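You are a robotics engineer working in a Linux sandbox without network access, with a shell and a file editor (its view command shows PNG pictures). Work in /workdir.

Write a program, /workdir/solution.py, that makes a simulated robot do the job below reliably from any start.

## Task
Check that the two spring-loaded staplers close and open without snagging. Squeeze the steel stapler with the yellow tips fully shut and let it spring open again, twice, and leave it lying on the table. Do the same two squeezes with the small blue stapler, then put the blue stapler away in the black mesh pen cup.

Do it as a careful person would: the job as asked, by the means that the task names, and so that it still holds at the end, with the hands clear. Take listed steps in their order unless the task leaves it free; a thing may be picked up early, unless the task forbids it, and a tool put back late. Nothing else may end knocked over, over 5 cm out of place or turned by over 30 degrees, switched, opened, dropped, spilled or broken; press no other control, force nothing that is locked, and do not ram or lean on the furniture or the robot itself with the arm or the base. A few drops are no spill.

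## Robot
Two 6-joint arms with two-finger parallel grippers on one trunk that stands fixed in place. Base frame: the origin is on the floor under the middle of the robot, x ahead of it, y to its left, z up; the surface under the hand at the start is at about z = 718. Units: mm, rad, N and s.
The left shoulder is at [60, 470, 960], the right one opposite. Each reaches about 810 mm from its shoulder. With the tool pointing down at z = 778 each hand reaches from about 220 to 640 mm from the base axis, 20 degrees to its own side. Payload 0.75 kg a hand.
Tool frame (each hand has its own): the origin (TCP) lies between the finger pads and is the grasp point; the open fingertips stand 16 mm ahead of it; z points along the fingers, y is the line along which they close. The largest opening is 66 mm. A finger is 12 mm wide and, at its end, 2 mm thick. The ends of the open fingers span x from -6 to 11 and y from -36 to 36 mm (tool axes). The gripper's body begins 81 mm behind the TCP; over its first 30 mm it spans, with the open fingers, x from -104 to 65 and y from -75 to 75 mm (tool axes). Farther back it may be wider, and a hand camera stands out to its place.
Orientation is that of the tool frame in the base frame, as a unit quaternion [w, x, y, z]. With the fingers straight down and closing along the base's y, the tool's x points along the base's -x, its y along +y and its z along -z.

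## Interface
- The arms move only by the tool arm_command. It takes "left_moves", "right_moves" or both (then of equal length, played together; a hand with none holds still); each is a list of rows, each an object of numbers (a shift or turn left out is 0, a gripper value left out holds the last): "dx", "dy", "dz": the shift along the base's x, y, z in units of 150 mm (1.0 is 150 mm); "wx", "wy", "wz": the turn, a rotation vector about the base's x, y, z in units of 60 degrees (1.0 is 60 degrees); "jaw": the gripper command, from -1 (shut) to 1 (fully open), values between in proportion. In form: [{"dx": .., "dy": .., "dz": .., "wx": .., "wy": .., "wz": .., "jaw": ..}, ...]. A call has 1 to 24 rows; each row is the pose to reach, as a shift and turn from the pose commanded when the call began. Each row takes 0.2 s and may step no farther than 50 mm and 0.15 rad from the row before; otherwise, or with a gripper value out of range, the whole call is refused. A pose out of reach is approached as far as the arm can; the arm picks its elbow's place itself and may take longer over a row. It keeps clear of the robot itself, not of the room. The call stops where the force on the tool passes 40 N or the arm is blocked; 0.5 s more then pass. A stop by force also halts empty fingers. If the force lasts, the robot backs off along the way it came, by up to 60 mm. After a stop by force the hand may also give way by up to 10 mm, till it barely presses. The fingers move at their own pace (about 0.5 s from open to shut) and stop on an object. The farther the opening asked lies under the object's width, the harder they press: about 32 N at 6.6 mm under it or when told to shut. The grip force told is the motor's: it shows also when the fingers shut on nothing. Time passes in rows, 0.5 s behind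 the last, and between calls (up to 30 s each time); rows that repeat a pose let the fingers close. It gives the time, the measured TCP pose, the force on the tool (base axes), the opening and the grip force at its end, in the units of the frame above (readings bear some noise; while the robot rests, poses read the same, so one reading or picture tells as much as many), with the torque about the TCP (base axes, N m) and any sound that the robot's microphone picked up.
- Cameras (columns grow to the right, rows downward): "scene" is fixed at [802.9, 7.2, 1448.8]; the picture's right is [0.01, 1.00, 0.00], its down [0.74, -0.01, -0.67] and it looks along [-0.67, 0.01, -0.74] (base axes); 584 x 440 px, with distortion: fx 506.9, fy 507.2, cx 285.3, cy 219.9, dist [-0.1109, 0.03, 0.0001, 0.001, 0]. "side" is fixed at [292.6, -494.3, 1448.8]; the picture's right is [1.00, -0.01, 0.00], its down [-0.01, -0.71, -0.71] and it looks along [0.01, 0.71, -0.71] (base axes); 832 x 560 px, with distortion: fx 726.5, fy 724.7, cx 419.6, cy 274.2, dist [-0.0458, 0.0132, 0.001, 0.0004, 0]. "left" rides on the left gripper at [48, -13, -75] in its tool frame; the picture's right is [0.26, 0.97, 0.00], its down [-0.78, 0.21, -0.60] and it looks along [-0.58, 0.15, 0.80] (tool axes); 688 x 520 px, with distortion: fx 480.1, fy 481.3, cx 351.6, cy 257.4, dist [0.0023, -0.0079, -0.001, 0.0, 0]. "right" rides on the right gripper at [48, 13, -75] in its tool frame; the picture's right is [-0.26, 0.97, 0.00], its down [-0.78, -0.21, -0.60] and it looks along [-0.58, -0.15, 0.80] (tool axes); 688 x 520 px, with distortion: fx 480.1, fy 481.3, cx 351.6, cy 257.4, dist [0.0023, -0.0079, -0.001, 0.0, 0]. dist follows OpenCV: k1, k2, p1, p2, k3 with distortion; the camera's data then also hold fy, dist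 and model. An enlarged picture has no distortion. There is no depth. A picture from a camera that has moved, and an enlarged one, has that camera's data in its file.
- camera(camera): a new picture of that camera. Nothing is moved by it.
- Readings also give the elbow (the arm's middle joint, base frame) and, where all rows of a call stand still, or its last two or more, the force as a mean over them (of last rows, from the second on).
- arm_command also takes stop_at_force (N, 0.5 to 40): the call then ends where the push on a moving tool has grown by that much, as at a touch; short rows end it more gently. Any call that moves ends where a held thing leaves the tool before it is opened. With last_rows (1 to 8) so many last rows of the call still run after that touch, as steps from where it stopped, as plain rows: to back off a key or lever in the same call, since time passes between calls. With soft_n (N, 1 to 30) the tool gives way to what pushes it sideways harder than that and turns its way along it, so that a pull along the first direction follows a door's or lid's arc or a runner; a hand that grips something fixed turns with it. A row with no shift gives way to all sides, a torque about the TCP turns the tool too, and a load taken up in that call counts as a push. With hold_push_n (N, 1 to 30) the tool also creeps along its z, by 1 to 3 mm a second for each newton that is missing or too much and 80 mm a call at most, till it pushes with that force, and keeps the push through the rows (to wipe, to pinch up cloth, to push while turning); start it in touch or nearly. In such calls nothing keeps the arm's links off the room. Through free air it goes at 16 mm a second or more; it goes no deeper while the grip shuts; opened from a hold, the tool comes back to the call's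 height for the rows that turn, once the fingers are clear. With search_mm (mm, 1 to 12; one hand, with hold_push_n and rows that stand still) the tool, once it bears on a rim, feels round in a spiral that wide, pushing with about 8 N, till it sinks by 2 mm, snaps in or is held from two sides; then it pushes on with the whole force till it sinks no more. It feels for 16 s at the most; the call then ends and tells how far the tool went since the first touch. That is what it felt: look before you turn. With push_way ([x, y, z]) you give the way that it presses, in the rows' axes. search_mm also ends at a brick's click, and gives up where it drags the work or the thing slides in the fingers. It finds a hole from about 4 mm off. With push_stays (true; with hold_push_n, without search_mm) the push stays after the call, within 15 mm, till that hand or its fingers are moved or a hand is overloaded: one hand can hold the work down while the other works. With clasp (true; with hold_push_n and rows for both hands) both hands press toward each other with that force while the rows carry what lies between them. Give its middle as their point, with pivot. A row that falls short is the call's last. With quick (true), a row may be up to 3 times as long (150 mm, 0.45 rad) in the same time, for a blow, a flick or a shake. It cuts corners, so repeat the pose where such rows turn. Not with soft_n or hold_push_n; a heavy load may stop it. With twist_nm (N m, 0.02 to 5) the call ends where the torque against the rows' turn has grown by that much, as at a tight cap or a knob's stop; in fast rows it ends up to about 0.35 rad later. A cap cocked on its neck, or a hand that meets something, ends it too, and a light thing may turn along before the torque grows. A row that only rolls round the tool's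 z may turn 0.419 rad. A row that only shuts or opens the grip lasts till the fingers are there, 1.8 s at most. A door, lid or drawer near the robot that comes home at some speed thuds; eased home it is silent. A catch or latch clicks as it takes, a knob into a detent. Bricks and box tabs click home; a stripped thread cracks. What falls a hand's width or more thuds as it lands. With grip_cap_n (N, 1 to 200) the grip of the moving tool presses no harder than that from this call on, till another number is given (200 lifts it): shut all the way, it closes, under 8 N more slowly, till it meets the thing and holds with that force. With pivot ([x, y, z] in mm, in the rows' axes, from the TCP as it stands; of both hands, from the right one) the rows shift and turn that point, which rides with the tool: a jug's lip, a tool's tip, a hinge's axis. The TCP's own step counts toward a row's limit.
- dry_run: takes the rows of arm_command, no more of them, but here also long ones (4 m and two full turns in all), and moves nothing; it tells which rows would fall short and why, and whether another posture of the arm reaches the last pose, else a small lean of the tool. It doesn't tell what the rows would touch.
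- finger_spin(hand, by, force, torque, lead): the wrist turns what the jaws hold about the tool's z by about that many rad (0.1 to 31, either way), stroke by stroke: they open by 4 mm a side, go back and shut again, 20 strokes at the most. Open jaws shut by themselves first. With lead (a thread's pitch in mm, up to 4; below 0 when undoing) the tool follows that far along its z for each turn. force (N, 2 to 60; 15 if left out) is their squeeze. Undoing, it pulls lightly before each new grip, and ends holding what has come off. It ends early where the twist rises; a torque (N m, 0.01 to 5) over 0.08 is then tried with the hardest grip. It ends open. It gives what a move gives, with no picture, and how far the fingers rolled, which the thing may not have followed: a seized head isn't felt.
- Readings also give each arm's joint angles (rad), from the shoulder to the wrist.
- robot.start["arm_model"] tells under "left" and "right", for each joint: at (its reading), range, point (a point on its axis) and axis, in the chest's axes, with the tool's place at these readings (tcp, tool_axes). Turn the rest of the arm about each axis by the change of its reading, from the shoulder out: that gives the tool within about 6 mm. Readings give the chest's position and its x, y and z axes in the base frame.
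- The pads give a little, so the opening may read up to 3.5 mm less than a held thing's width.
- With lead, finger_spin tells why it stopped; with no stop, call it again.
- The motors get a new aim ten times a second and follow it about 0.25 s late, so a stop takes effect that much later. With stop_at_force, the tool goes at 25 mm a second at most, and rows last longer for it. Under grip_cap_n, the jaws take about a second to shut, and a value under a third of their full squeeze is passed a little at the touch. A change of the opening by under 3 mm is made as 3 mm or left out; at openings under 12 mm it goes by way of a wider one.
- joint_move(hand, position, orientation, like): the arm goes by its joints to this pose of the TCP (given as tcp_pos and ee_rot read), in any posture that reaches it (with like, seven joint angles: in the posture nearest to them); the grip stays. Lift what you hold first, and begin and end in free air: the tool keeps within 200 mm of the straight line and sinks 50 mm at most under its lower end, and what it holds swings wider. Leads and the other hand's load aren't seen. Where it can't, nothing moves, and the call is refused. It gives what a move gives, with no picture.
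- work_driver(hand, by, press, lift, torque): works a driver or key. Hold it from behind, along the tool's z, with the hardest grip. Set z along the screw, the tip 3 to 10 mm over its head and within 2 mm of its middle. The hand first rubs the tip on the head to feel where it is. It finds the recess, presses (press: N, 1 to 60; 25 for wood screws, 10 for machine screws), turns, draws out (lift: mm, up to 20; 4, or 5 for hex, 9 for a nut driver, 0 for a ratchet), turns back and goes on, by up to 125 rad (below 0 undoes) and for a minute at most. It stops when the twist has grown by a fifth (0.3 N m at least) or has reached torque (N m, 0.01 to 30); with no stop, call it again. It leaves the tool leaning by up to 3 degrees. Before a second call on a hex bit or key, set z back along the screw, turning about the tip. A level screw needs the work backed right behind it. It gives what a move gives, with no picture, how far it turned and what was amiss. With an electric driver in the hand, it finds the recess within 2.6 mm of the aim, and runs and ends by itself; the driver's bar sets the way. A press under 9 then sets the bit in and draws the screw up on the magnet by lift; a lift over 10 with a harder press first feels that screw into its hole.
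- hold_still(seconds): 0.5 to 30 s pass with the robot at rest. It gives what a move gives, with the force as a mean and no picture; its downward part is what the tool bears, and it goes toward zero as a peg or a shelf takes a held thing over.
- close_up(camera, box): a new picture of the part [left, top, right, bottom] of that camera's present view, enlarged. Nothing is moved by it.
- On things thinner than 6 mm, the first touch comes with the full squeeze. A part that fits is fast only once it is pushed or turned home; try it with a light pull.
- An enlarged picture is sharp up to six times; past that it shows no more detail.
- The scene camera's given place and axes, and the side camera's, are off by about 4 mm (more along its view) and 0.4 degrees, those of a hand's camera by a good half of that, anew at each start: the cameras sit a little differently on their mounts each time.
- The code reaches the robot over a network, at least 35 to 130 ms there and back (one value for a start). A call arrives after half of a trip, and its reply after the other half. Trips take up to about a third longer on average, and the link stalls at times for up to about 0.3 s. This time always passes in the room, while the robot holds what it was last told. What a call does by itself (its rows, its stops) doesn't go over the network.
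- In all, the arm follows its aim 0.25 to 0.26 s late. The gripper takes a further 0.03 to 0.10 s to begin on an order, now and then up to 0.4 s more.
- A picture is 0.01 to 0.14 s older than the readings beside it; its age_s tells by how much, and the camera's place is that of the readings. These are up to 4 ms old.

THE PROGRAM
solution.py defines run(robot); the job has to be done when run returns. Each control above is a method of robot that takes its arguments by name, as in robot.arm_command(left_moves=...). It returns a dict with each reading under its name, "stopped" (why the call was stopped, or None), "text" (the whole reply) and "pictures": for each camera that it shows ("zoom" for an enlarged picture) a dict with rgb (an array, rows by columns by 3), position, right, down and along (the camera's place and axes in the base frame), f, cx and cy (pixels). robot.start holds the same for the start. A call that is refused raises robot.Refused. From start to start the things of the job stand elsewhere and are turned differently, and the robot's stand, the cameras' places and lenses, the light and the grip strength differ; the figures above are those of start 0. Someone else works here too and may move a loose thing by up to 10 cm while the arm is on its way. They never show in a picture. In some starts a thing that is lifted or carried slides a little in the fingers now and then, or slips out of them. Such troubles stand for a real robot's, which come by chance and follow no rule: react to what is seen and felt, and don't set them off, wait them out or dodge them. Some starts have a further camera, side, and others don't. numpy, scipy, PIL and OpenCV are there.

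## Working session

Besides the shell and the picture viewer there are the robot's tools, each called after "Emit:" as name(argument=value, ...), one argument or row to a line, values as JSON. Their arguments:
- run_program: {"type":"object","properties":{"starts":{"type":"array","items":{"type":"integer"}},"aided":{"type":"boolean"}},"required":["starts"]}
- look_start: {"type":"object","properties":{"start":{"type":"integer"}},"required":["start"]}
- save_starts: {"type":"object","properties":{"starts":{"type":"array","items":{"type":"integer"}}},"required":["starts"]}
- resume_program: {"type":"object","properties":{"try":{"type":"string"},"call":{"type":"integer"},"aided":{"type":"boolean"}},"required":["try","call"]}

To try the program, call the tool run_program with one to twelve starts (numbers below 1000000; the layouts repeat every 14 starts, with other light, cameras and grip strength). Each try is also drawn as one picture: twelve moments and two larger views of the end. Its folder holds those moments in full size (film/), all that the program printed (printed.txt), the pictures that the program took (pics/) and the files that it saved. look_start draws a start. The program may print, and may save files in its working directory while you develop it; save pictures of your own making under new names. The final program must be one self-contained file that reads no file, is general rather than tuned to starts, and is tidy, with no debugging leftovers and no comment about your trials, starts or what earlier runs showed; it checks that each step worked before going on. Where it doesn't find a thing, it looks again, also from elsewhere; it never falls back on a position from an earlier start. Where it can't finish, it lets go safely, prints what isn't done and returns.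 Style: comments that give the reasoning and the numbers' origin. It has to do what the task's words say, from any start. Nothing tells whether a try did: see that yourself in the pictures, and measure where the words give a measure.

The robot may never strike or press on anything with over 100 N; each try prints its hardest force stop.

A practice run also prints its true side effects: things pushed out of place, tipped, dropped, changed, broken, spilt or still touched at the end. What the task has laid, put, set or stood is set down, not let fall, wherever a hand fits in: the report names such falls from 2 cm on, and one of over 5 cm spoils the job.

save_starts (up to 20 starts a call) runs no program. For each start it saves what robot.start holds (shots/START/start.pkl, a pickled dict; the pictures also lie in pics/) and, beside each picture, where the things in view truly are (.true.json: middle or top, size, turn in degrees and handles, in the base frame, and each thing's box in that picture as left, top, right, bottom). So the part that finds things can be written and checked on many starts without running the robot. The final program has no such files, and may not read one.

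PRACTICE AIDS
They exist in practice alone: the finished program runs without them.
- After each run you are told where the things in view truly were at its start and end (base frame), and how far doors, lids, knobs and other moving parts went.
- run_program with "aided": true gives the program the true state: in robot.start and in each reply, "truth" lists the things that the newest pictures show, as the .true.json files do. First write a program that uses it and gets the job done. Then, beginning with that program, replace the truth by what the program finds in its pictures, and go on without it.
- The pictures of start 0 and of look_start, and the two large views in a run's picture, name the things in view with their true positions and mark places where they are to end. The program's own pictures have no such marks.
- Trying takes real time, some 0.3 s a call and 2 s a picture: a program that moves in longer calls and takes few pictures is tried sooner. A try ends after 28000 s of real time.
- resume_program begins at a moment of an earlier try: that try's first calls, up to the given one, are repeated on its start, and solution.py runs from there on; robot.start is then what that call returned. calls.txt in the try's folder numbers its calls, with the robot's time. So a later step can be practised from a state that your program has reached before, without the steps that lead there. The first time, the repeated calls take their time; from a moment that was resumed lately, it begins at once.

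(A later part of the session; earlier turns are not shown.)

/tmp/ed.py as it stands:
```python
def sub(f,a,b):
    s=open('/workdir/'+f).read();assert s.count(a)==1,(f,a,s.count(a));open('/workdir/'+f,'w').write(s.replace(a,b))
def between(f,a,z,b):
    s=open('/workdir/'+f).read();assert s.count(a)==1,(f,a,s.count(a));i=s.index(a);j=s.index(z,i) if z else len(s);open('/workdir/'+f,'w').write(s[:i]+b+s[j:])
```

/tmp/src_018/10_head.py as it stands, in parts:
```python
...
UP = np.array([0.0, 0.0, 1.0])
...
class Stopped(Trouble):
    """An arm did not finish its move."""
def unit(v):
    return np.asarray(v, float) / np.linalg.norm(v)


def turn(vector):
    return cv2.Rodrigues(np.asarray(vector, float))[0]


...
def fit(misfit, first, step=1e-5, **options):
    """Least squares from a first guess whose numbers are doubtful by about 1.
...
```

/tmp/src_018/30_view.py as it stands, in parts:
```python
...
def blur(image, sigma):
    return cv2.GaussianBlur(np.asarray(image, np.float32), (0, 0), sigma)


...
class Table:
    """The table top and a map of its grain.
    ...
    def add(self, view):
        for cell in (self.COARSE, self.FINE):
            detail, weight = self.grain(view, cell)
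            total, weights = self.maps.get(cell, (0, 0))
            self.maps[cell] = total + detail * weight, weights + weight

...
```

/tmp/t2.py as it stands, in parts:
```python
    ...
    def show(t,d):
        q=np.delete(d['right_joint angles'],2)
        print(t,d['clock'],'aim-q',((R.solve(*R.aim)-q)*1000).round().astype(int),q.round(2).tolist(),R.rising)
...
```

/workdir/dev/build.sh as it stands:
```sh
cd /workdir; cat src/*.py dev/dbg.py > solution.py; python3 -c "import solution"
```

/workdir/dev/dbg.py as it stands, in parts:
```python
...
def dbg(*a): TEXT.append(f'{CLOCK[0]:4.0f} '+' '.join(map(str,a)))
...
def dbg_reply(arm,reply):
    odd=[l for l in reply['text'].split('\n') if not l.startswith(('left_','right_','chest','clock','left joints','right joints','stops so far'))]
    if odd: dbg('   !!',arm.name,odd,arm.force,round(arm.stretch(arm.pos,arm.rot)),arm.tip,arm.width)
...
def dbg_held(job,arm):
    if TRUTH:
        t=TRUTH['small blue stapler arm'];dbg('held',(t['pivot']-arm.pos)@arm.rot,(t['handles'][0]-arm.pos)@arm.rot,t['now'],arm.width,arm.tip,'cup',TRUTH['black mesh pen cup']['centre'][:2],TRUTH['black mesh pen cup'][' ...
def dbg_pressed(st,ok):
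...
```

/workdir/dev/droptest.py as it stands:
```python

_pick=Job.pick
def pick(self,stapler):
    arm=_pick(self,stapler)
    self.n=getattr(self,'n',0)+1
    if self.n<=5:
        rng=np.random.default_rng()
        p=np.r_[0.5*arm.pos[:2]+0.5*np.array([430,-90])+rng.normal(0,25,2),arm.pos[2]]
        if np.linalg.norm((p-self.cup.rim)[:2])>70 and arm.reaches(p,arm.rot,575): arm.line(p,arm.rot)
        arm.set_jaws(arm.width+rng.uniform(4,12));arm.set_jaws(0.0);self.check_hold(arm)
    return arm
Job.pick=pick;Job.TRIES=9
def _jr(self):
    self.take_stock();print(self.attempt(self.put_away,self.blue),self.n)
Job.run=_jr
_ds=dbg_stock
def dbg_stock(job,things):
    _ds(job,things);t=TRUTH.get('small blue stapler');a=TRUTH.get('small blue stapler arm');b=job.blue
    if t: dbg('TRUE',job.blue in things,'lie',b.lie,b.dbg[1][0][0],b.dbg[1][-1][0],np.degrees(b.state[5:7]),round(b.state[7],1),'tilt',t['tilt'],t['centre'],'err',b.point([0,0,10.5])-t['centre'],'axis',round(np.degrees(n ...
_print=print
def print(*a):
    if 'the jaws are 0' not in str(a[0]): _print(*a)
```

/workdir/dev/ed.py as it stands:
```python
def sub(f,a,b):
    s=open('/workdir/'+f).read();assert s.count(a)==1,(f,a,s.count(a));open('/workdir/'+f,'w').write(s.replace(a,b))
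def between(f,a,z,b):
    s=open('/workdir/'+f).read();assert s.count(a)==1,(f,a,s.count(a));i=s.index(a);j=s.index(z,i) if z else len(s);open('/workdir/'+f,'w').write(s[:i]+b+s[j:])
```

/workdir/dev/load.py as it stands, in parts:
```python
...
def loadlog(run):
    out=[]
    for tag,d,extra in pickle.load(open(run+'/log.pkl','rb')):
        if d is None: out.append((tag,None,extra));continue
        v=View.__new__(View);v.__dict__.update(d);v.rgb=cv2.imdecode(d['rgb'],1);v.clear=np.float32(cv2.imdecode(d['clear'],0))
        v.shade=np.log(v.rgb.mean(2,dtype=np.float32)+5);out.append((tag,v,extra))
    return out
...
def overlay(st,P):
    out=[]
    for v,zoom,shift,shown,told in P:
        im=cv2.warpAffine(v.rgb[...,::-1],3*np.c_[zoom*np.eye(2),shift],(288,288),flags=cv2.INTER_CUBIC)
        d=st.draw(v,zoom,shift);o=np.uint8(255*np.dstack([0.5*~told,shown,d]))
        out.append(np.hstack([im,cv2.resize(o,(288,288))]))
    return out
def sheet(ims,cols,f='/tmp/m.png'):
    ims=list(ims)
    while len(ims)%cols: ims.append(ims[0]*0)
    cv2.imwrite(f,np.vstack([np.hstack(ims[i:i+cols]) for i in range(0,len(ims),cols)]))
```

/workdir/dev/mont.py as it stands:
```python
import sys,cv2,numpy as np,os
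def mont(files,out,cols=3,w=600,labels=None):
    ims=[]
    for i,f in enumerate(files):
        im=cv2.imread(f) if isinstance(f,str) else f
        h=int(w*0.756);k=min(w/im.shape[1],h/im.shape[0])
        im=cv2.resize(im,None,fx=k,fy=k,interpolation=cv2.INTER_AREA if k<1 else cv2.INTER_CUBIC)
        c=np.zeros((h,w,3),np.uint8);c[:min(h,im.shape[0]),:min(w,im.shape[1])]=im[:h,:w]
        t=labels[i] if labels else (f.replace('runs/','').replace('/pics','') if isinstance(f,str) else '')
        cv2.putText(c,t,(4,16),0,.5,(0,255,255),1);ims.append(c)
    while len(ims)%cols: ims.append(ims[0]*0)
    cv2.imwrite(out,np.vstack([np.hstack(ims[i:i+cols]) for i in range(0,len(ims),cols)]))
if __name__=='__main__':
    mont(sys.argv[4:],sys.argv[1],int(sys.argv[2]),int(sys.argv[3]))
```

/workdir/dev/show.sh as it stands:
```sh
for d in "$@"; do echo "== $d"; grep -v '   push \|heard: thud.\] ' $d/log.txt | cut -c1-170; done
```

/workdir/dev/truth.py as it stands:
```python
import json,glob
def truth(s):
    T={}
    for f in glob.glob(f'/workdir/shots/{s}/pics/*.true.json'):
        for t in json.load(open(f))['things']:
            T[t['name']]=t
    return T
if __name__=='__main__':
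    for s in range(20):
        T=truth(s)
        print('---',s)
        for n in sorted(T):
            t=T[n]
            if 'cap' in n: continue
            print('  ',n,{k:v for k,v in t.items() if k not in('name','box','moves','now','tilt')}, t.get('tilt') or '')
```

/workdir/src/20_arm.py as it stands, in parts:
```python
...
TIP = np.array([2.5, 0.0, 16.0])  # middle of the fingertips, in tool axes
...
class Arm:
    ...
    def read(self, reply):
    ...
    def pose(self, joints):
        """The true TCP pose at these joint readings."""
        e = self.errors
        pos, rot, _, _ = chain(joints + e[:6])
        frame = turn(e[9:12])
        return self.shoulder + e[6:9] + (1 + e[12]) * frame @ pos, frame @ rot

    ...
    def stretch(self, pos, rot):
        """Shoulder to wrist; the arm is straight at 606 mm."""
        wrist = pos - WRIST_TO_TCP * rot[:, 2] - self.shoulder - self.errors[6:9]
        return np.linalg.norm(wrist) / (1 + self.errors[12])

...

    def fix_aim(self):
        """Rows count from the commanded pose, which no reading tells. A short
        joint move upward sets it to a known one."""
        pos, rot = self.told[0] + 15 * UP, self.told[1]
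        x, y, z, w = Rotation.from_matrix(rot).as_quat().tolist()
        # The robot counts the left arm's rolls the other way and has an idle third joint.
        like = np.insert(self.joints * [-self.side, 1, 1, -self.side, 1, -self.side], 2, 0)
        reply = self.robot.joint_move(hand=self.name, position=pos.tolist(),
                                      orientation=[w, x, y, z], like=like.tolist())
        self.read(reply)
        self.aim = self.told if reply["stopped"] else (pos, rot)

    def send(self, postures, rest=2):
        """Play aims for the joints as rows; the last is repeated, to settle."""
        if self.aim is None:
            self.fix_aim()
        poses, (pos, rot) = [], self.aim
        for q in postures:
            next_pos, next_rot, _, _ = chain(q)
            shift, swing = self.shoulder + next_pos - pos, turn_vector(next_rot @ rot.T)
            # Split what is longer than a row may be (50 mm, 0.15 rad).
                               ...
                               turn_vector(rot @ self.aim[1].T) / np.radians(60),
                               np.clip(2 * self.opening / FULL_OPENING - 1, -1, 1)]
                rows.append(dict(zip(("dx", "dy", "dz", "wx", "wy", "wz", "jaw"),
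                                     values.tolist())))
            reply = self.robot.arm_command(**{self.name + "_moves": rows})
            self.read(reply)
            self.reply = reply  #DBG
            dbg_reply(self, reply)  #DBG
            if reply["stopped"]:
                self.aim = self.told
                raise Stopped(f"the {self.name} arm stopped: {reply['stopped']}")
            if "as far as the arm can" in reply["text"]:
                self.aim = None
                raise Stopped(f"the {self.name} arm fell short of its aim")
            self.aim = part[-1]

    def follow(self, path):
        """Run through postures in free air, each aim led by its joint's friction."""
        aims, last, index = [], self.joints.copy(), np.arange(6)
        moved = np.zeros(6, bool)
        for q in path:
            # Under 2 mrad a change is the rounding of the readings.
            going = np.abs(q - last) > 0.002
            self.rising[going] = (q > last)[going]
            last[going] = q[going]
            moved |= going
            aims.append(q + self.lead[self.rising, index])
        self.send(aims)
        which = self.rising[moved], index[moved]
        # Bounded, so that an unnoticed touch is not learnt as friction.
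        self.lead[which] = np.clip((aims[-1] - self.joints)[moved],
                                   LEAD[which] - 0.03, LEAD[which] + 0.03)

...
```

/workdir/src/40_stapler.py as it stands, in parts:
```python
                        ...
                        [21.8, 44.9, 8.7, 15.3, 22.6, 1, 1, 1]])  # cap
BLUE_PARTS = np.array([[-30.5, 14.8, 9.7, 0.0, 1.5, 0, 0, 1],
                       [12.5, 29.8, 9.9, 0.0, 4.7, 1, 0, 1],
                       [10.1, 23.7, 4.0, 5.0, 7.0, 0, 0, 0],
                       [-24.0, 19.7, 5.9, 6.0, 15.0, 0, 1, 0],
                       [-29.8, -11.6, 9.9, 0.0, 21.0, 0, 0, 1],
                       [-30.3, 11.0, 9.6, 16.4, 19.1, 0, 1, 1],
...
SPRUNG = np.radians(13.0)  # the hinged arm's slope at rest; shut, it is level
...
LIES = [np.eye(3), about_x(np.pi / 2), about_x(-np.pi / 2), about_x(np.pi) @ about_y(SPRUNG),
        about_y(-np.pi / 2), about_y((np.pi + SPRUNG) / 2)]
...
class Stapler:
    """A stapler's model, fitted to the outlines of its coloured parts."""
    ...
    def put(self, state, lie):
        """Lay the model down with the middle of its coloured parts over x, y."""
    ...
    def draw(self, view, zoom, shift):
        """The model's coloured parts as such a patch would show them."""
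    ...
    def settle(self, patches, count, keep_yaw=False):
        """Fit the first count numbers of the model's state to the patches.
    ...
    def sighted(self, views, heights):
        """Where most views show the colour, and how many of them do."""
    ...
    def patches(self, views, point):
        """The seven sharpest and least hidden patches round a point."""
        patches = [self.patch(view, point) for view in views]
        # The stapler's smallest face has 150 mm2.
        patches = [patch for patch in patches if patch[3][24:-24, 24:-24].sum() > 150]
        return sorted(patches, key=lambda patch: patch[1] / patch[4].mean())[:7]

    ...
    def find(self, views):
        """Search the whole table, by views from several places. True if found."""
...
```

```bash
cd /workdir && for s in 0 1 4 6 13; do echo == $s; grep -h 'TRUE' runs/024_start$s/log.txt | sed 's/  */ /g; s/\(0\.[0-9][0-9]\)[0-9]*/\1/g; s/\.0,/,/g' | uniq -f 9 | head -9; done; sh dev/show.sh runs/024_start0 | sed -n 22,36p | cut -c1-220; grep -h ' held \|left the tool;.*\] ' runs/024_start4/log.txt | sed 's/cup.*//; s/stopped in.*one//;s/  */ /g' | grep -v TROUBLE
```

```text
== 0
 53 TRUE True lie 0 0.9 0.75 [0. 0.] 0.0 tilt 0 [346, -30, 728.0] err [-2.1 1.1 -0.1] axis 180
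 144 TRUE True lie 2 0.75 0.76 [0. 0.] 0.0 tilt 90 [286, -55, 728.0] err [-7.8 -0.2 -0.4] axis 0
 345 TRUE True lie 2 0.75 0.76 [0. 0.] 0.0 tilt 90 [286, -55, 728.0] err [-7.9 -0.1 -0.4] axis 0
 412 TRUE True lie 2 0.75 0.77 [0. 0.] 0.0 tilt 90 [286, -55, 728.0] err [-7.7 -0.4 -0.3] axis 0
 479 TRUE True lie 2 0.75 0.76 [0. 0.] 0.0 tilt 90 [286, -55, 728.0] err [-7.8 -0.3 -0.4] axis 0
 545 TRUE True lie 2 0.76 0.77 [0. 0.] 0.0 tilt 90 [286, -55, 728.0] err [-7.8 -0.3 -0.3] axis 0
 612 TRUE True lie 2 0.75 0.76 [0. 0.] 0.0 tilt 90 [286, -55, 728.0] err [-7.8 -0.5 -0.4] axis 0
== 1
 53 TRUE True lie 0 0.9 0.8 [0. 0.] 0.0 tilt 0 [533, -109, 722.0] err [-3.9 -0.6 0.9] axis 179
 139 TRUE True lie 3 0.85 0.86 [0. 0.] 0.0 tilt 165 [545, -110, 730.0] err [-3.7 -0.3 -0.7] axis 179
 221 TRUE True lie 1 0.77 0.77 [0. 0.] 0.0 tilt 90 [412, -98, 722.0] err [-2.5 -0.4 0.7] axis 180
 311 TRUE True lie 1 0.76 0.77 [0. 0.] 0.0 tilt 90 [431, -34, 722.0] err [-3.3 0. 0.7] axis 180
 383 TRUE True lie 1 0.78 0.79 [0. 0.] 0.0 tilt 90 [436, 17, 722.0] err [-3.1 -2.6 0.6] axis 180
 467 TRUE True lie 1 0.8 0.83 [0. 0.] 0.0 tilt 90 [496, -122, 722.0] err [-4.1 -1.2 0.6] axis 180
 553 TRUE True lie 0 0.9 0.91 [0. 0.] 0.0 tilt 0 [550, -84, 722.0] err [-3.5 -0.8 0.9] axis 180
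 659 TRUE True lie 5 0.73 0.76 [ 0.9 -2.9] 5.1 tilt 94 [630, -63, 745.0] err [-5. -1.2 0.7] axis 178
== 4
 50 TRUE True lie 0 0.9 0.76 [0. 0.] 0.0 tilt 0 [306, -53, 732.0] err [ 0.7 -1.8 2.3] axis 179
 139 TRUE True lie 0 0.9 0.91 [0. 0.] 0.0 tilt 0 [374, -104, 732.0] err [ 1.3 -2.3 2.3] axis 179
 210 TRUE True lie 0 0.87 0.87 [0. 0.] 0.0 tilt 0 [300, -172, 732.0] err [ 1.7 -2.2 2.4] axis 179
 291 TRUE True lie 0 0.85 0.85 [0. 0.] 0.0 tilt 0 [299, -182, 732.0] err [ 2.1 -2.5 2.4] axis 179
 369 TRUE True lie 2 0.74 0.76 [0. 0.] 0.0 tilt 90 [441, -122, 732.0] err [ 0.7 -1.1 2.1] axis 180
 450 TRUE True lie 2 0.8 0.81 [0. 0.] 0.0 tilt 90 [493, -161, 732.0] err [ 2. -2.3 2.1] axis 180
 515 TRUE True lie 2 0.8 0.81 [0. 0.] 0.0 tilt 90 [493, -161, 732.0] err [ 1.9 -2.3 2.2] axis 180
 595 TRUE True lie 1 0.78 0.78 [0. 0.] 0.0 tilt 90 [416, 86, 732.0] err [ 1. -2.1 2.1] axis 180
 675 TRUE True lie 0 0.92 0.92 [0. 0.] 0.0 tilt 0 [471, 70, 732.0] err [ 1.1 -1.7 2.4] axis 180
== 6
 52 TRUE True lie 0 0.94 0.78 [0. 0.] 0.0 tilt 0 [461, -95, 733.0] err [0.6 0.2 0.2] axis 180
 147 TRUE True lie 0 0.94 0.95 [0. 0.] 0.0 tilt 0 [428, -191, 733.0] err [1.5 0.4 0.2] axis 180
 231 TRUE True lie 0 0.93 0.94 [0. 0.] 0.0 tilt 0 [423, -151, 733.0] err [ 0.9 -0.1 0.2] axis 180
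 313 TRUE True lie 2 0.78 0.81 [0. 0.] 0.0 tilt 90 [361, -99, 733.0] err [ 1.4 0.8 -0.1] axis 180
 401 TRUE True lie 1 0.78 0.8 [0. 0.] 0.0 tilt 90 [399, -66, 733.0] err [-1.1 5.3 -0. ] axis 0
 483 TRUE True lie 2 0.77 0.79 [0. 0.] 0.0 tilt 90 [433, -119, 733.0] err [ 1.2 1.1 -0.1] axis 180
 598 TRUE True lie 1 0.6 0.75 [0. 0.4] 5.0 tilt 90 [610, 45, 737.0] err [-0. -0.9 1.1] axis 180
== 13
 54 TRUE True lie 0 0.92 0.92 [0. 0.] 0.0 tilt 0 [486, 36, 724.0] err [ 0.9 2.9 -0.7] axis 180
 148 TRUE True lie 5 0.82 0.84 [0. 0.] 0.0 tilt 94 [487, -36, 744.0] err [ 1.4 3.6 -1.2] axis 177
 230 TRUE True lie 0 0.93 0.93 [0. 0.] 0.0 tilt 0 [545, 31, 724.0] err [ 0.3 3.5 -0.6] axis 180
 318 TRUE True lie 0 0.92 0.92 [0. 0.] 0.0 tilt 0 [434, -56, 724.0] err [ 1.8 3.6 -0.6] axis 180
 406 TRUE True lie 1 0.77 0.77 [0. 0.] 0.0 tilt 90 [505, -194, 724.0] err [ 6.7 4.9 -0.8] axis 0
 488 TRUE True lie 2 0.78 0.79 [0. 0.] 0.0 tilt 90 [581, -148, 724.0] err [ 1.3 3.6 -0.7] axis 180
 597 TRUE True lie 5 0.5 0.78 [23.7 -2.3] 5.6 tilt 93 [633, -40, 749.0] err [ 0.4 3.6 -0.1] axis 178
 158 TROUBLE the blue stapler is not where it was seen before
 210 steel stapler True [369.4 120.8 717.4] [274.6  12.4] 1.012 0 (7, [(0.87, 275, 0), (0.87, 275, 0), (0.87, 274, 0), (0.87, 275, 0)])
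 210 blue stapler True [268.2 -58.4 727.6] [287.7  12.6] 0.999 2 (7, [(0.75, 288, 2), (0.72, 301, 1), (0.72, 302, 1), (0.58, 303, 0), (0.57, 297, 0), (0.54, 107, 0), (0.7
 210 cup 0.62 [458.  -47.  812.9] 1.0
 210 TRUE True lie 2 0.75 0.77 [0. 0.] 0.0 tilt 90 [286.0, -55.0, 728.0] err [-7.8 -0.2 -0.4] axis 0
 210 in cup? [-182.     7.   -80.5] 7
 210 PLAN grasp left cost 66 tilt 22 D 483 gap 19 [-0.4  0.6 -2.7]
 225 recheck 0.55 [ 2. -1. -0.] [ 0.4 12.9] (233, 217, 0.29) [ 0.7 -0.  -0.1]
 225 TROUBLE the blue stapler is not where it was seen before
 278 steel stapler True [369.5 120.8 717.4] [274.6  12.5] 1.012 0 (7, [(0.87, 275, 0), (0.87, 274, 0), (0.87, 274, 0), (0.87, 273, 0)])
 278 blue stapler True [268.2 -58.5 727.6] [288.1  12.3] 1.001 2 (7, [(0.75, 288, 2), (0.72, 302, 1), (0.72, 302, 1), (0.57, 305, 0), (0.57, 299, 0), (0.54, 132, 0), (0.7
 278 cup 0.62 [458.  -47.  812.9] 1.0
 278 TRUE True lie 2 0.75 0.77 [0. 0.] 0.0 tilt 90 [286.0, -55.0, 728.0] err [-7.8 -0.2 -0.4] axis 0
 278 in cup? [-182.    11.   -80.5] 8
 278 PLAN grasp left cost 66 tilt 22 D 483 gap 18 [-0.4  0.6 -2.8]
 80 held [-0.9 1.6 12.4] [42.8 1.9 9. ] -0.0 42.0 [324.3 -61.8 734.7] 
 82 held [-0.3 1.2 12. ] [43.4 1.5 8.9] -0.0 19.6 [323.8 -61.6 734.2] 
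 84 held [-0.2 0.6 11.9] [42.9 1.9 8.6] -0.0 19.6 [321. -65.2 748.1] 
 158 held [41.6 -0.4 29.7] [ 1.7 -1.2 11.7] -0.0 42.0 [ 360.3 -100.4 750.7] 
 159 held [41.3 -1. 29.6] [ 0.5 -1.1 11.5] -0.0 19.4 [ 360.4 -100.8 750.5] 
 161 held [41.7 -0.7 29.2] [ 1.3 -1.4 11.4] -0.0 19.4 [ 357.5 -103.8 765.4] 
 163 !! right [''] [3.2 2.8 0.9] 504 [ 357.3 -103.9 880.8] 0.0
 236 held [11.8 6.3 12.3] [-31.2 5.9 1.5] -0.0 42.0 [ 283.7 -173.8 735.1] 
 238 held [10.4 1.3 12.8] [-31.9 -0.2 1.9] -0.0 19.6 [ 284.6 -172.5 735.3] 
 240 !! right [''] [1.1 2.8 0.6] 372 [ 282.3 -177.9 760.1] 0.0
 311 held [45.3 2.7 29.1] [ 5.7 2.5 11.2] -0.0 42.0 [ 316.4 -189.2 750.2] 
 313 held [46. 2. 28.9] [ 5.3 0.8 10.7] 0.0 19.4 [ 316.4 -189.5 749.7] 
 315 held [44.9 1.3 28.7] [ 5.3 1.1 10.7] -0.0 19.4 [ 316.5 -188.7 775.7] 
 392 held [-2.8 -3.4 17. ] [ 37.6 -20.9 24.1] -0.0 41.6 [ 434.6 -141. 733.8] 
 394 held [-1.7 -5. 17.4] [ 38.2 -20.2 24.5] 1.6 22.8 [ 434.8 -140.4 734.1] 
 396 held [-2.2 -4.8 16.2] [ 38.6 -20.4 23.3] 1.6 22.8 [ 433.8 -140.7 758. ] 
 398 !! right [''] [-0.4 1.2 -0.3] 491 [ 434.8 -138.5 859.9] 0.0
 537 held [ 0.7 -1.5 26.2] [ 40.8 -19. 26.1] -0.0 41.8 [ 514.9 -159.9 742.2] 
 539 held [ 0.2 -3.3 26.2] [ 40.4 -20.7 26.1] -0.0 19.4 [ 515.1 -160.3 742.2] 
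 540 held [ 0.4 -2.8 25.5] [ 40.7 -21.3 25.7] -0.0 19.4 [ 516.4 -159.7 769.5] 
 618 held [ 9.8 2.6 25.7] [49.8 20.7 27.7] -0.0 42.0 [436.8 62. 741.4] 
 619 held [ 9.9 3.7 25.9] [50.5 21.1 27.8] -0.0 19.6 [437. 62.2 741.4] 
 621 held [10. 2.9 25.1] [49.9 21.2 27.6] -0.0 19.6 [442.8 56.7 767.6] 
 698 held [61.2 0.1 31.4] [18. -0.3 21.5] -0.0 41.8 [490.5 47.5 763.4] 
 699 held [61.1 -0.3 31.4] [17.9 -0.7 21.5] -0.0 0.0 [490.7 47.7 763.4] 
```

```bash
cd /workdir && grep -h 'at grasp\|PLAN grasp\|recheck' runs/024_start4/log.txt | sed 's/  */ /g' | tail -12| cut -c1-100; cat > /tmp/b.py <<'E'
exec(open('dev/load.py').read())
for s in (4,13):
    last=None
    for t,v,e in loadlog(f'runs/024_start{s}'):
        if isinstance(e,dict) and 'small purple bottle' in e:
            b=e['small purple bottle']
            if last is None or np.linalg.norm(np.subtract(b['centre'],last))>3: print(s,v.clock,b['centre'],b['tilt'],'stapler',e['small blue stapler']['centre'],'before',prev if last else '')
            last=b['centre'];prev=(v.clock,e['small blue stapler']['centre'])
L=loadlog('runs/024_start0')
VV=[v for t,v,e in L if t=='survey'];z=[e for t,v,e in L if t=='z'][0]
tb=Table();tb.z=z;bl=Stapler('blue',BLUE_PARTS,0,tb)
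bl.find(VV[:12]);bl.handled=True;V=VV[12:24];bl.find(V)
v=[v for t,v,e in L if t=='left' and 224<v.clock<226]
P=bl.patches(V+v,bl.middle);s=bl.state.copy();s[2]=np.radians(302);bl.put(s,1);bl.settle(P,3)
sheet(overlay(bl,P)[:6],3)
E
python3 /tmp/b.py
```

```text
 515 PLAN grasp right cost 100 tilt 0 D 562 gap 68 [-0. 1.2 0.4]
 523 recheck 0.71 [-0.5 -0.6 0. ] [-0.1 12.1] (238, 229, 0.17) [ 0.2 -0.1 -0.3]
 531 recheck 0.63 [-0.6 0.2 -0. ] [ 0.7 11.9] [0. 0. 0.]
 537 at grasp [-18.7 0. 11.1] [-1.9 -8.1 0. ]
 595 PLAN grasp left cost 95 tilt 9 D 549 gap 13 [ 0.3 1.1 -0.2]
 604 recheck 0.7 [ 0.3 0.4 -0.1] [-0.1 12.2] (181, 164, 0.22) [-0.1 0.6 0.5]
 611 recheck 0.61 [-1.8 2.7 0.1] [-0.5 12. ] [0. 0. 0.]
 618 at grasp [-18.7 -0. 11.1] [-11.4 7.3 -0.9]
 675 PLAN grasp left cost 96 tilt 10 D 558 gap 9 [0.1 1. 0. ]
 684 recheck 0.95 [ 0. -0.4 -0.1] [-0.2 12.4] (166, 150, 0.21) [-0.3 -0. 0.4]
 691 recheck 0.93 [-0.2 0.2 0. ] [ 0.2 12.6] [0. 0. 0.]
 698 at grasp [15.3 -0. 26.3] [12.2 0.5 13.3]
4 13.1 [402.0, -160.0, 759.0] 0 stapler [306.0, -53.0, 732.0] before 
4 329.1 [376.0, -381.0, 736.0] 90 stapler [441.0, -122.0, 732.0] before (314.6, [299.0, -183.0, 759.0])
13 15.0 [549.0, -152.0, 746.0] 0 stapler [486.0, 36.0, 724.0] before 
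13 447.2 [603.0, 21.0, 726.0] 90 stapler [581.0, -148.0, 724.0] before (432.9, [508.0, -196.0, 742.0])
```

View /tmp/m.png

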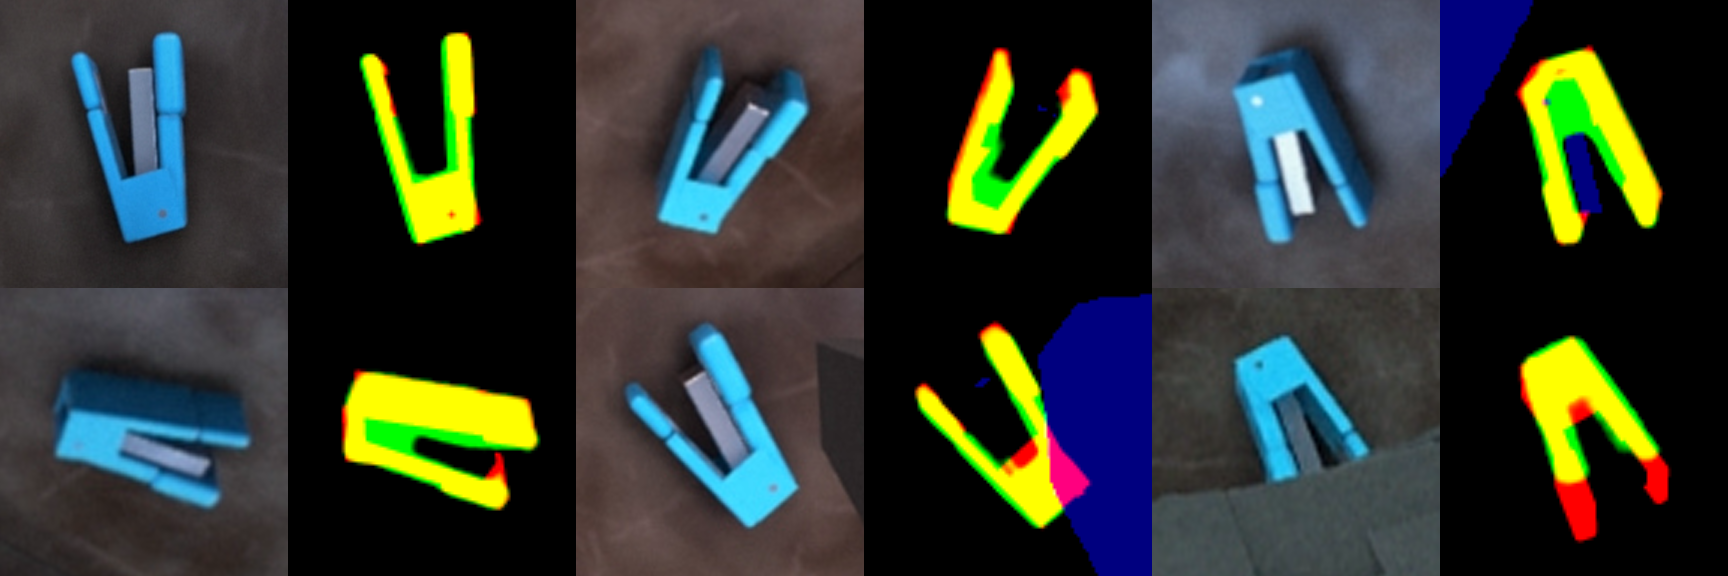

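```bash
cd /workdir && cat > /tmp/b.py <<'E'
exec(open('dev/load.py').read())
# gather (views, truth) sets of the drop tests
sets=[]
for s in (0,1,4,6,13):
    L=loadlog(f'runs/024_start{s}');cur=[];T=None
    for t,v,e in L:
        if t=='survey': cur.append(v)
        elif t=='z': sets.append((s,e,cur,T));cur=[]
        elif isinstance(e,dict): T=e
P0=BLUE_PARTS.copy();P0[0,4]=4.4;P0[3,0]=-11.6;P0[5,3:5]=14.2,20.3
data=[];seen=set()
for s,z,V,T in sets:
    t,a=T['small blue stapler'],T['small blue stapler arm']
    if tuple(t['centre']) in seen or np.linalg.norm(np.subtract(t['centre'],T['black mesh pen cup']['centre'])[:2])<40: continue
    seen.add(tuple(t['centre']))
    y=-unit(a['axis'])*-1;d=np.subtract(a['handles'][0],a['pivot']);x=unit(turn(y*np.radians(21))@d);R=np.transpose([x,y,np.cross(x,y)])
    lie=int(np.argmax([(R@l.T)[2,2] for l in LIES]));M=R@LIES[lie].T;yaw=np.arctan2(M[1,0],M[0,0])
    tb=Table();tb.z=z;b=Stapler('b',P0,0,tb);sc=truth(s)['steel stapler']['size'][0]/92;b.size=sc,0.01
    pl,_=b.sighted(V,(15,35));b.put([*t['centre'][:2],yaw,sc,SPRUNG,0,0,0],lie);P=b.patches(V,b.middle);b.settle(P,3);o=b.settle(P,5)
    data.append((s,z,V,b.state,lie));print(s,lie,round(float(o),2),end='; ')
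pickle.dump((P0,data),open('/tmp/drop.pkl','wb'))
# refit the parts
free=[(k,j) for k in range(7) for j in range(5) if (k,j) not in((0,3),(1,3),(4,3),(2,3),(3,4))]
items=[]
for s,z,V,state,lie in data:
    tb=Table();tb.z=z;b=Stapler('b',P0,0,tb);b.put(state,lie);items.append([tb,state,lie,b.patches(V,b.middle)[:5]])
parts=P0.copy()
for it in range(3):
    base=parts.copy()
    def mis(x):
        global parts
        parts=base.copy()
        for (k,j),d in zip(free,x): parts[k,j]+=d
        out=[3*(parts-P0).ravel()]
        for tb,state,lie,P in items:
            b=Stapler('b',parts,0,tb);b.put(state,lie)
            out+=[blur((b.draw(*w)-sh)*told,1)[::2,::2].ravel() for *w,sh,told in P]
        return np.concatenate(out)
    fit(mis,np.zeros(len(free)),0.4,max_nfev=4);O=[]
    for i in items:
        b=Stapler('b',parts,0,i[0]);b.size=i[1][3],0.002;b.put(i[1],i[2]);O.append(b.settle(i[3],5));i[1]=b.state
    print('\n',np.round(np.array(O)*100))
print(repr(parts.round(1)))
E
time python3 /tmp/b.py
```

```text
0 0 0.89; 0 1 0.81; 1 0 0.9; 1 3 0.88; 1 1 0.84; 1 1 0.83; 1 1 0.87; 1 1 0.87; 1 0 0.9; 4 0 0.89; 4 0 0.9; 4 0 0.86; 4 0 0.84; 4 2 0.84; 4 2 0.88; 4 1 0.84; 4 0 0.92; 6 0 0.94; 6 0 0.93; 6 0 0.93; 6 2 0.86; 6 2 0.87; 6 2 0.87; 13 0 0.92; 13 5 0.83; 13 0 0.93; 13 0 0.92; 13 2 0.84; 13 2 0.81; 
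 [93. 88. 93. 92. 87. 87. 89. 92. 92. 89. 92. 88. 85. 89. 90. 87. 92. 94. 94. 94. 88. 91. 91. 92. 83. 94. 95. 89. 83.]

 [93. 88. 93. 92. 87. 87. 89. 92. 92. 89. 92. 88. 86. 89. 90. 87. 92. 94. 94. 94. 88. 91. 92. 92. 83. 94. 95. 89. 84.]

 [93. 88. 93. 92. 87. 87. 89. 92. 92. 89. 92. 88. 86. 89. 90. 88. 92. 94. 94. 94. 89. 91. 92. 92. 83. 94. 95. 90. 84.]
array([[-29.6,  14.6,   9.7,   0. ,   5.7,   0. ,   0. ,   1. ],
       [ 12.4,  29.4,   9.9,   0. ,   5. ,   1. ,   0. ,   1. ],
       [ 10. ,  23.5,   4.1,   5. ,   7.4,   0. ,   0. ,   0. ],
       [-10.4,  19.7,   5.4,   5. ,  15. ,   0. ,   1. ,   0. ],
       [-30.2, -11.6,   9.9,   0. ,  20.9,   0. ,   0. ,   1. ],
       [-29.7,  10.9,   8.7,  14.9,  21.6,   0. ,   1. ,   1. ],
       [  6.7,  29.5,  10.6,  15.4,  22.8,   1. ,   1. ,   1. ]])
real	0m30.897s
user	0m35.008s
sys	0m4.044s
```

```bash
cd /workdir && cat > /tmp/e.py <<'E'
exec(open('dev/ed.py').read())
f='src/40_stapler.py'
between(f,"BLUE_PARTS = ","HINGE = ",'''BLUE_PARTS = np.array([[-29.8, 14.6, 9.7, 0.0, 5.5, 0, 0, 1],
                       [12.4, 29.5, 9.9, 0.0, 5.0, 1, 0, 1],
                       [10.0, 23.5, 4.1, 5.0, 7.3, 0, 0, 0],
                       [-10.5, 19.7, 5.4, 5.2, 15.0, 0, 1, 0],
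                       [-30.2, -11.6, 9.9, 0.0, 20.9, 0, 0, 1],
                       [-29.7, 10.9, 8.7, 14.9, 21.5, 0, 1, 1],
                       [6.7, 29.5, 10.5, 15.4, 22.7, 1, 1, 1]])
''')
f='src/20_arm.py'
between(f,"    def fix_aim","    def send",'''    def fix_aim(self):
        """Rows count from the commanded pose, which no reading tells, neither at
        the start nor after a stop. A short joint move upward makes it known."""
        self.aim = self.told  # right to a centimetre, should the move fail
        pos, rot = self.told[0] + 15 * UP, self.told[1]
        x, y, z, w = Rotation.from_matrix(rot).as_quat().tolist()
        # The robot counts the left arm's rolls the other way and has an idle third joint.
        like = np.insert(self.joints * [-self.side, 1, 1, -self.side, 1, -self.side], 2, 0)
        with contextlib.suppress(self.robot.Refused):
            reply = self.robot.joint_move(hand=self.name, position=pos.tolist(),
                                          orientation=[w, x, y, z], like=like.tolist())
            self.read(reply)
            dbg_reply(self, reply)  #DBG
            self.aim = self.told if reply["stopped"] else (pos, rot)

''')
between(f,'''            if reply["stopped"]:
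                self.aim''',"            self.aim = part[-1]",'''            if reply["stopped"] or "as far as the arm can" in reply["text"]:
                self.aim = None
                raise Stopped(reply["stopped"] or f"the {self.name} arm fell short")
''')
sub(f,'''        which = self.rising[moved], index[moved]
''','''        dbg_follow(self, path, aims, moved)  #DBG
        which = self.rising[moved], index[moved]
''')
open('dev/dbg.py','a').write('''def dbg_follow(arm,path,aims,moved):
    p,r=arm.pose(path[-1]);dbg('   follow',arm.name[0],len(path),round(arm.stretch(p,r)),arm.tip-p-r@TIP,''.join('-+'[k] if m else '.' for k,m in zip(arm.rising,moved)),np.round(1000*(aims[-1]-arm.joints)).astype(int))
''')
sub('dev/show.sh',"grep -v '   push ","grep -v '   follow \\|   push ")
E
python3 /tmp/e.py; sh dev/show.sh runs/024_start6 | tail -17 | head -11 | sed 's/  */ /g'; cat > /tmp/b.py <<'E'
exec(open('dev/load.py').read())
P0,data=pickle.load(open('/tmp/drop.pkl','rb'))
for s,z,V,state,lie in data:
    if lie:
        tb=Table();tb.z=z;b=Stapler('b',BLUE_PARTS,0,tb);b.size=state[3],0.02;b.handled=True;b.find(V);d=b.dbg[1]
        print(s,lie,b.lie,d[0][0],[x[0] for x in d if x[2]!=d[0][2]][:1],end='; ')
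E
python3 /tmp/b.py
```

```text
 516 at grasp [-17.9 0. 10.6] [ 0. 0.3 -0.2]
 516 held [ 7.2 3.5 11.5] [-22.1 20.9 36.6] -0.0 41.7 [ 418.8 -109.3 732.6] cup [604.0, 47.0] 0
 517 held [ 5.6 3.5 13. ] [-25.1 16.1 39. ] -0.0 21.3 [ 418.9 -110.2 732.7] cup [604.0, 47.0] 0
 519 held [ 5.4 3.3 12.8] [-26. 15.6 38.1] -0.0 21.3 [ 417. -105. 741.3] cup [604.0, 47.0] 0
 522 PLAN release left cost 65 tilt 52 D 544 gap 24 [-1. 0.5 -1.8]
 532 held [ 5.8 4. 12.6] [-25.8 16.5 38.6] -0.0 21.3 [607.9 37.4 875.3] cup [604.0, 47.0] 0
 532 cup True 0.53 [1. 0. 0.]
 540 at release [1.2 1.1 2.4] 21.3
 540 held [ 5.3 4. 14. ] [-26. 17.1 38.8] -0.0 21.3 [609.4 38. 817.5] cup [604.0, 47.0] 0
 540 cup True 0.48 [-1. 0. 0.]
 542 held [-76.7 8.1 44.6] [-50.8 9.9 78.3] -0.0 30.3 [608.5 37.6 817.2] cup [613.0, 43.0] 0
0 1 1 0.84 [0.79]; 1 3 3 0.9 [0.84]; 1 1 1 0.87 [0.8]; 1 1 1 0.86 [0.81]; 1 1 1 0.89 [0.84]; 1 1 1 0.9 [0.82]; 4 2 2 0.87 [0.81]; 4 2 2 0.9 [0.82]; 4 1 1 0.86 [0.8]; 6 2 2 0.9 [0.83]; 6 2 2 0.9 [0.84]; 6 2 2 0.9 [0.82]; 13 5 5 0.84 []; 13 2 2 0.88 [0.82]; 13 2 2 0.86 [0.79]; 
```

```bash
cd /workdir && python3 - <<'E'
exec(open('dev/ed.py').read())
sub('dev/droptest.py',"np.array([430,-90])","np.array([400,-20])")
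sub('dev/droptest.py',"self.n<=5","self.n<=4")
E
sh dev/build.sh; cat dev/droptest.py >> solution.py
```

```text
(no output)
```

Emit:
run_program(
  starts=[4,6,10],
  aided=true,
)

```text
start 4: the program ran to its end; ended at 483 s after 261 calls; force stops 0; side effects: none; picture: runs/025_start4/film.png
truly, at the start (base frame, mm): steel stapler arm middle [478.0, 141.0, 747.0], turned to -0.0 degrees (shut 0.0, open 13.0); small blue stapler arm middle [306.0, -53.0, 743.0], turned to -0.0 degrees (shut 0.0, open 13.0); small blue stapler middle [306.0, -53.0, 732.0], turned 157.0 degrees; black mesh pen cup middle [570.0, 25.0, 770.0], turned -74.0 degrees; small purple bottle cap middle [402.0, -160.0, 791.0], turned -94.0 degrees; small purple bottle middle [402.0, -160.0, 759.0], turned -94.0 degrees; tiny off-white bottle cap middle [513.0, 123.0, 768.0], turned -94.0 degrees; steel stapler middle [478.0, 141.0, 732.0], turned -94.0 degrees; tiny off-white bottle middle [513.0, 123.0, 747.0], turned -94.0 degrees; white fluted cup middle [592.0, 247.0, 759.0], turned -94.0 degrees
truly, at the end (base frame, mm): steel stapler arm middle [478.0, 141.0, 747.0], turned to -0.0 degrees (shut 0.0, open 13.0); small blue stapler arm middle [566.0, 24.0, 747.0], turned to -0.0 degrees (shut 0.0, open 13.0); small blue stapler middle [566.0, 24.0, 736.0], turned -154.0 degrees; black mesh pen cup middle [569.0, 25.0, 770.0], turned -74.0 degrees; small purple bottle cap middle [402.0, -160.0, 791.0], turned -94.0 degrees; small purple bottle middle [402.0, -160.0, 759.0], turned -94.0 degrees; tiny off-white bottle cap middle [513.0, 123.0, 768.0], turned -94.0 degrees; steel stapler middle [478.0, 141.0, 732.0], turned -94.0 degrees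; white fluted cup middle [592.0, 247.0, 759.0], turned -94.0 degrees; tiny off-white bottle middle [513.0, 123.0, 747.0], turned -94.0 degrees; teaspoon middle [509.0, -499.0, 729.0], turned -88.0 degrees; kettle base middle [614.0, -336.0, 736.0], turned -94.0 degrees
truly, parts that move: steel stapler arm turns from 0 (shut) to 13 (open) degrees: -0 at the start, -0 to -0 on the way, -0 at the end; small blue stapler arm turns from 0 (shut) to 13 (open) degrees: -0 at the start, -0 to 1.7 on the way, -0 at the end; table stationery drawer slides from 0 (shut) to 280 (open) mm: 0 at the start, 0 to 0 on the way, 0 at the end
True 5

start 6: the program ran to its end; ended at 573 s after 300 calls; force stops 0; side effects: none; picture: runs/025_start6/film.png
truly, at the start (base frame, mm): steel stapler arm middle [439.0, 157.0, 747.0], turned to -0.0 degrees (shut 0.0, open 13.0); small blue stapler arm middle [460.0, -95.0, 743.0], turned to -0.0 degrees (shut 0.0, open 13.0); small blue stapler middle [461.0, -95.0, 733.0], turned -7.0 degrees; black mesh pen cup middle [604.0, 47.0, 769.0], turned -118.0 degrees; steel stapler middle [439.0, 157.0, 733.0], turned -86.0 degrees; small purple bottle cap middle [625.0, -142.0, 784.0], turned -87.0 degrees; white fluted cup middle [538.0, 274.0, 760.0], turned -87.0 degrees; small purple bottle middle [625.0, -142.0, 755.0], turned -87.0 degrees; kettle base middle [636.0, -301.0, 736.0], turned -87.0 degrees; tiny off-white bottle cap middle [699.0, 153.0, 764.0], turned -87.0 degrees; teaspoon middle [554.0, -476.0, 730.0], turned -81.0 degrees
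truly, at the end (base frame, mm): steel stapler arm middle [439.0, 157.0, 747.0], turned to -0.0 degrees (shut 0.0, open 13.0); small blue stapler arm middle [612.0, 43.0, 755.0], turned to -0.0 degrees (shut 0.0, open 13.0); small blue stapler middle [602.0, 45.0, 756.0], turned 173.0 degrees; black mesh pen cup middle [603.0, 47.0, 769.0], turned -118.0 degrees; white fluted cup middle [538.0, 274.0, 760.0], turned -87.0 degrees; steel stapler middle [439.0, 157.0, 733.0], turned -86.0 degrees; teaspoon middle [554.0, -476.0, 730.0], turned -81.0 degrees; kettle base middle [636.0, -301.0, 736.0], turned -87.0 degrees; small purple bottle cap middle [625.0, -142.0, 784.0], turned -87.0 degrees; small purple bottle middle [625.0, -142.0, 755.0], turned -87.0 degrees
truly, parts that move: steel stapler arm turns from 0 (shut) to 13 (open) degrees: -0 at the start, -0 to -0 on the way, -0 at the end; small blue stapler arm turns from 0 (shut) to 13 (open) degrees: -0 at the start, -0 to 1.5 on the way, -0 at the end
Trouble: the blue stapler is not where it was seen before.
True 5

start 10: the program ran to its end; ended at 515 s after 262 calls; force stops 0; side effects: none; picture: runs/025_start10/film.png
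truly, at the start (base frame, mm): steel stapler arm middle [380.0, 121.0, 754.0], turned to -0.0 degrees (shut 0.0, open 13.0); small blue stapler arm middle [540.0, -132.0, 750.0], turned to -0.0 degrees (shut 0.0, open 13.0); small blue stapler middle [540.0, -132.0, 739.0], turned 47.0 degrees; black mesh pen cup middle [576.0, 10.0, 778.0], turned 67.0 degrees; small purple bottle cap middle [604.0, -167.0, 797.0], turned -85.0 degrees; steel stapler middle [380.0, 121.0, 739.0], turned -87.0 degrees; small purple bottle middle [604.0, -167.0, 764.0], turned -85.0 degrees; white fluted cup middle [475.0, 243.0, 766.0], turned -85.0 degrees; kettle base middle [594.0, -329.0, 742.0], turned -85.0 degrees
truly, at the end (base frame, mm): steel stapler arm middle [380.0, 121.0, 754.0], turned to -0.0 degrees (shut 0.0, open 13.0); small blue stapler arm middle [575.0, 20.0, 763.0], turned to -0.0 degrees (shut 0.0, open 13.0); small blue stapler middle [577.0, 9.0, 763.0], turned -77.0 degrees; black mesh pen cup middle [575.0, 12.0, 778.0], turned 68.0 degrees; white fluted cup middle [475.0, 243.0, 766.0], turned -85.0 degrees; steel stapler middle [380.0, 121.0, 739.0], turned -87.0 degrees; kettle base middle [594.0, -329.0, 742.0], turned -85.0 degrees; small purple bottle cap middle [604.0, -167.0, 797.0], turned -85.0 degrees; teaspoon middle [518.0, -506.0, 735.0], turned -79.0 degrees; small purple bottle middle [604.0, -167.0, 764.0], turned -85.0 degrees
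truly, parts that move: steel stapler arm turns from 0 (shut) to 13 (open) degrees: -0 at the start, -0 to -0 on the way, -0 at the end; small blue stapler arm turns from 0 (shut) to 13 (open) degrees: -0 at the start, -0 to 0.3 on the way, -0 at the end; kettle lid turns from 0 (shut) to 85 (open) degrees: -0 at the start, -0 to -0 on the way, -0 at the end; kettle switch turns from 0 (shut) to 12 (open) degrees: -0 at the start, -0 to -0 on the way, -0 at the end
True 5
```

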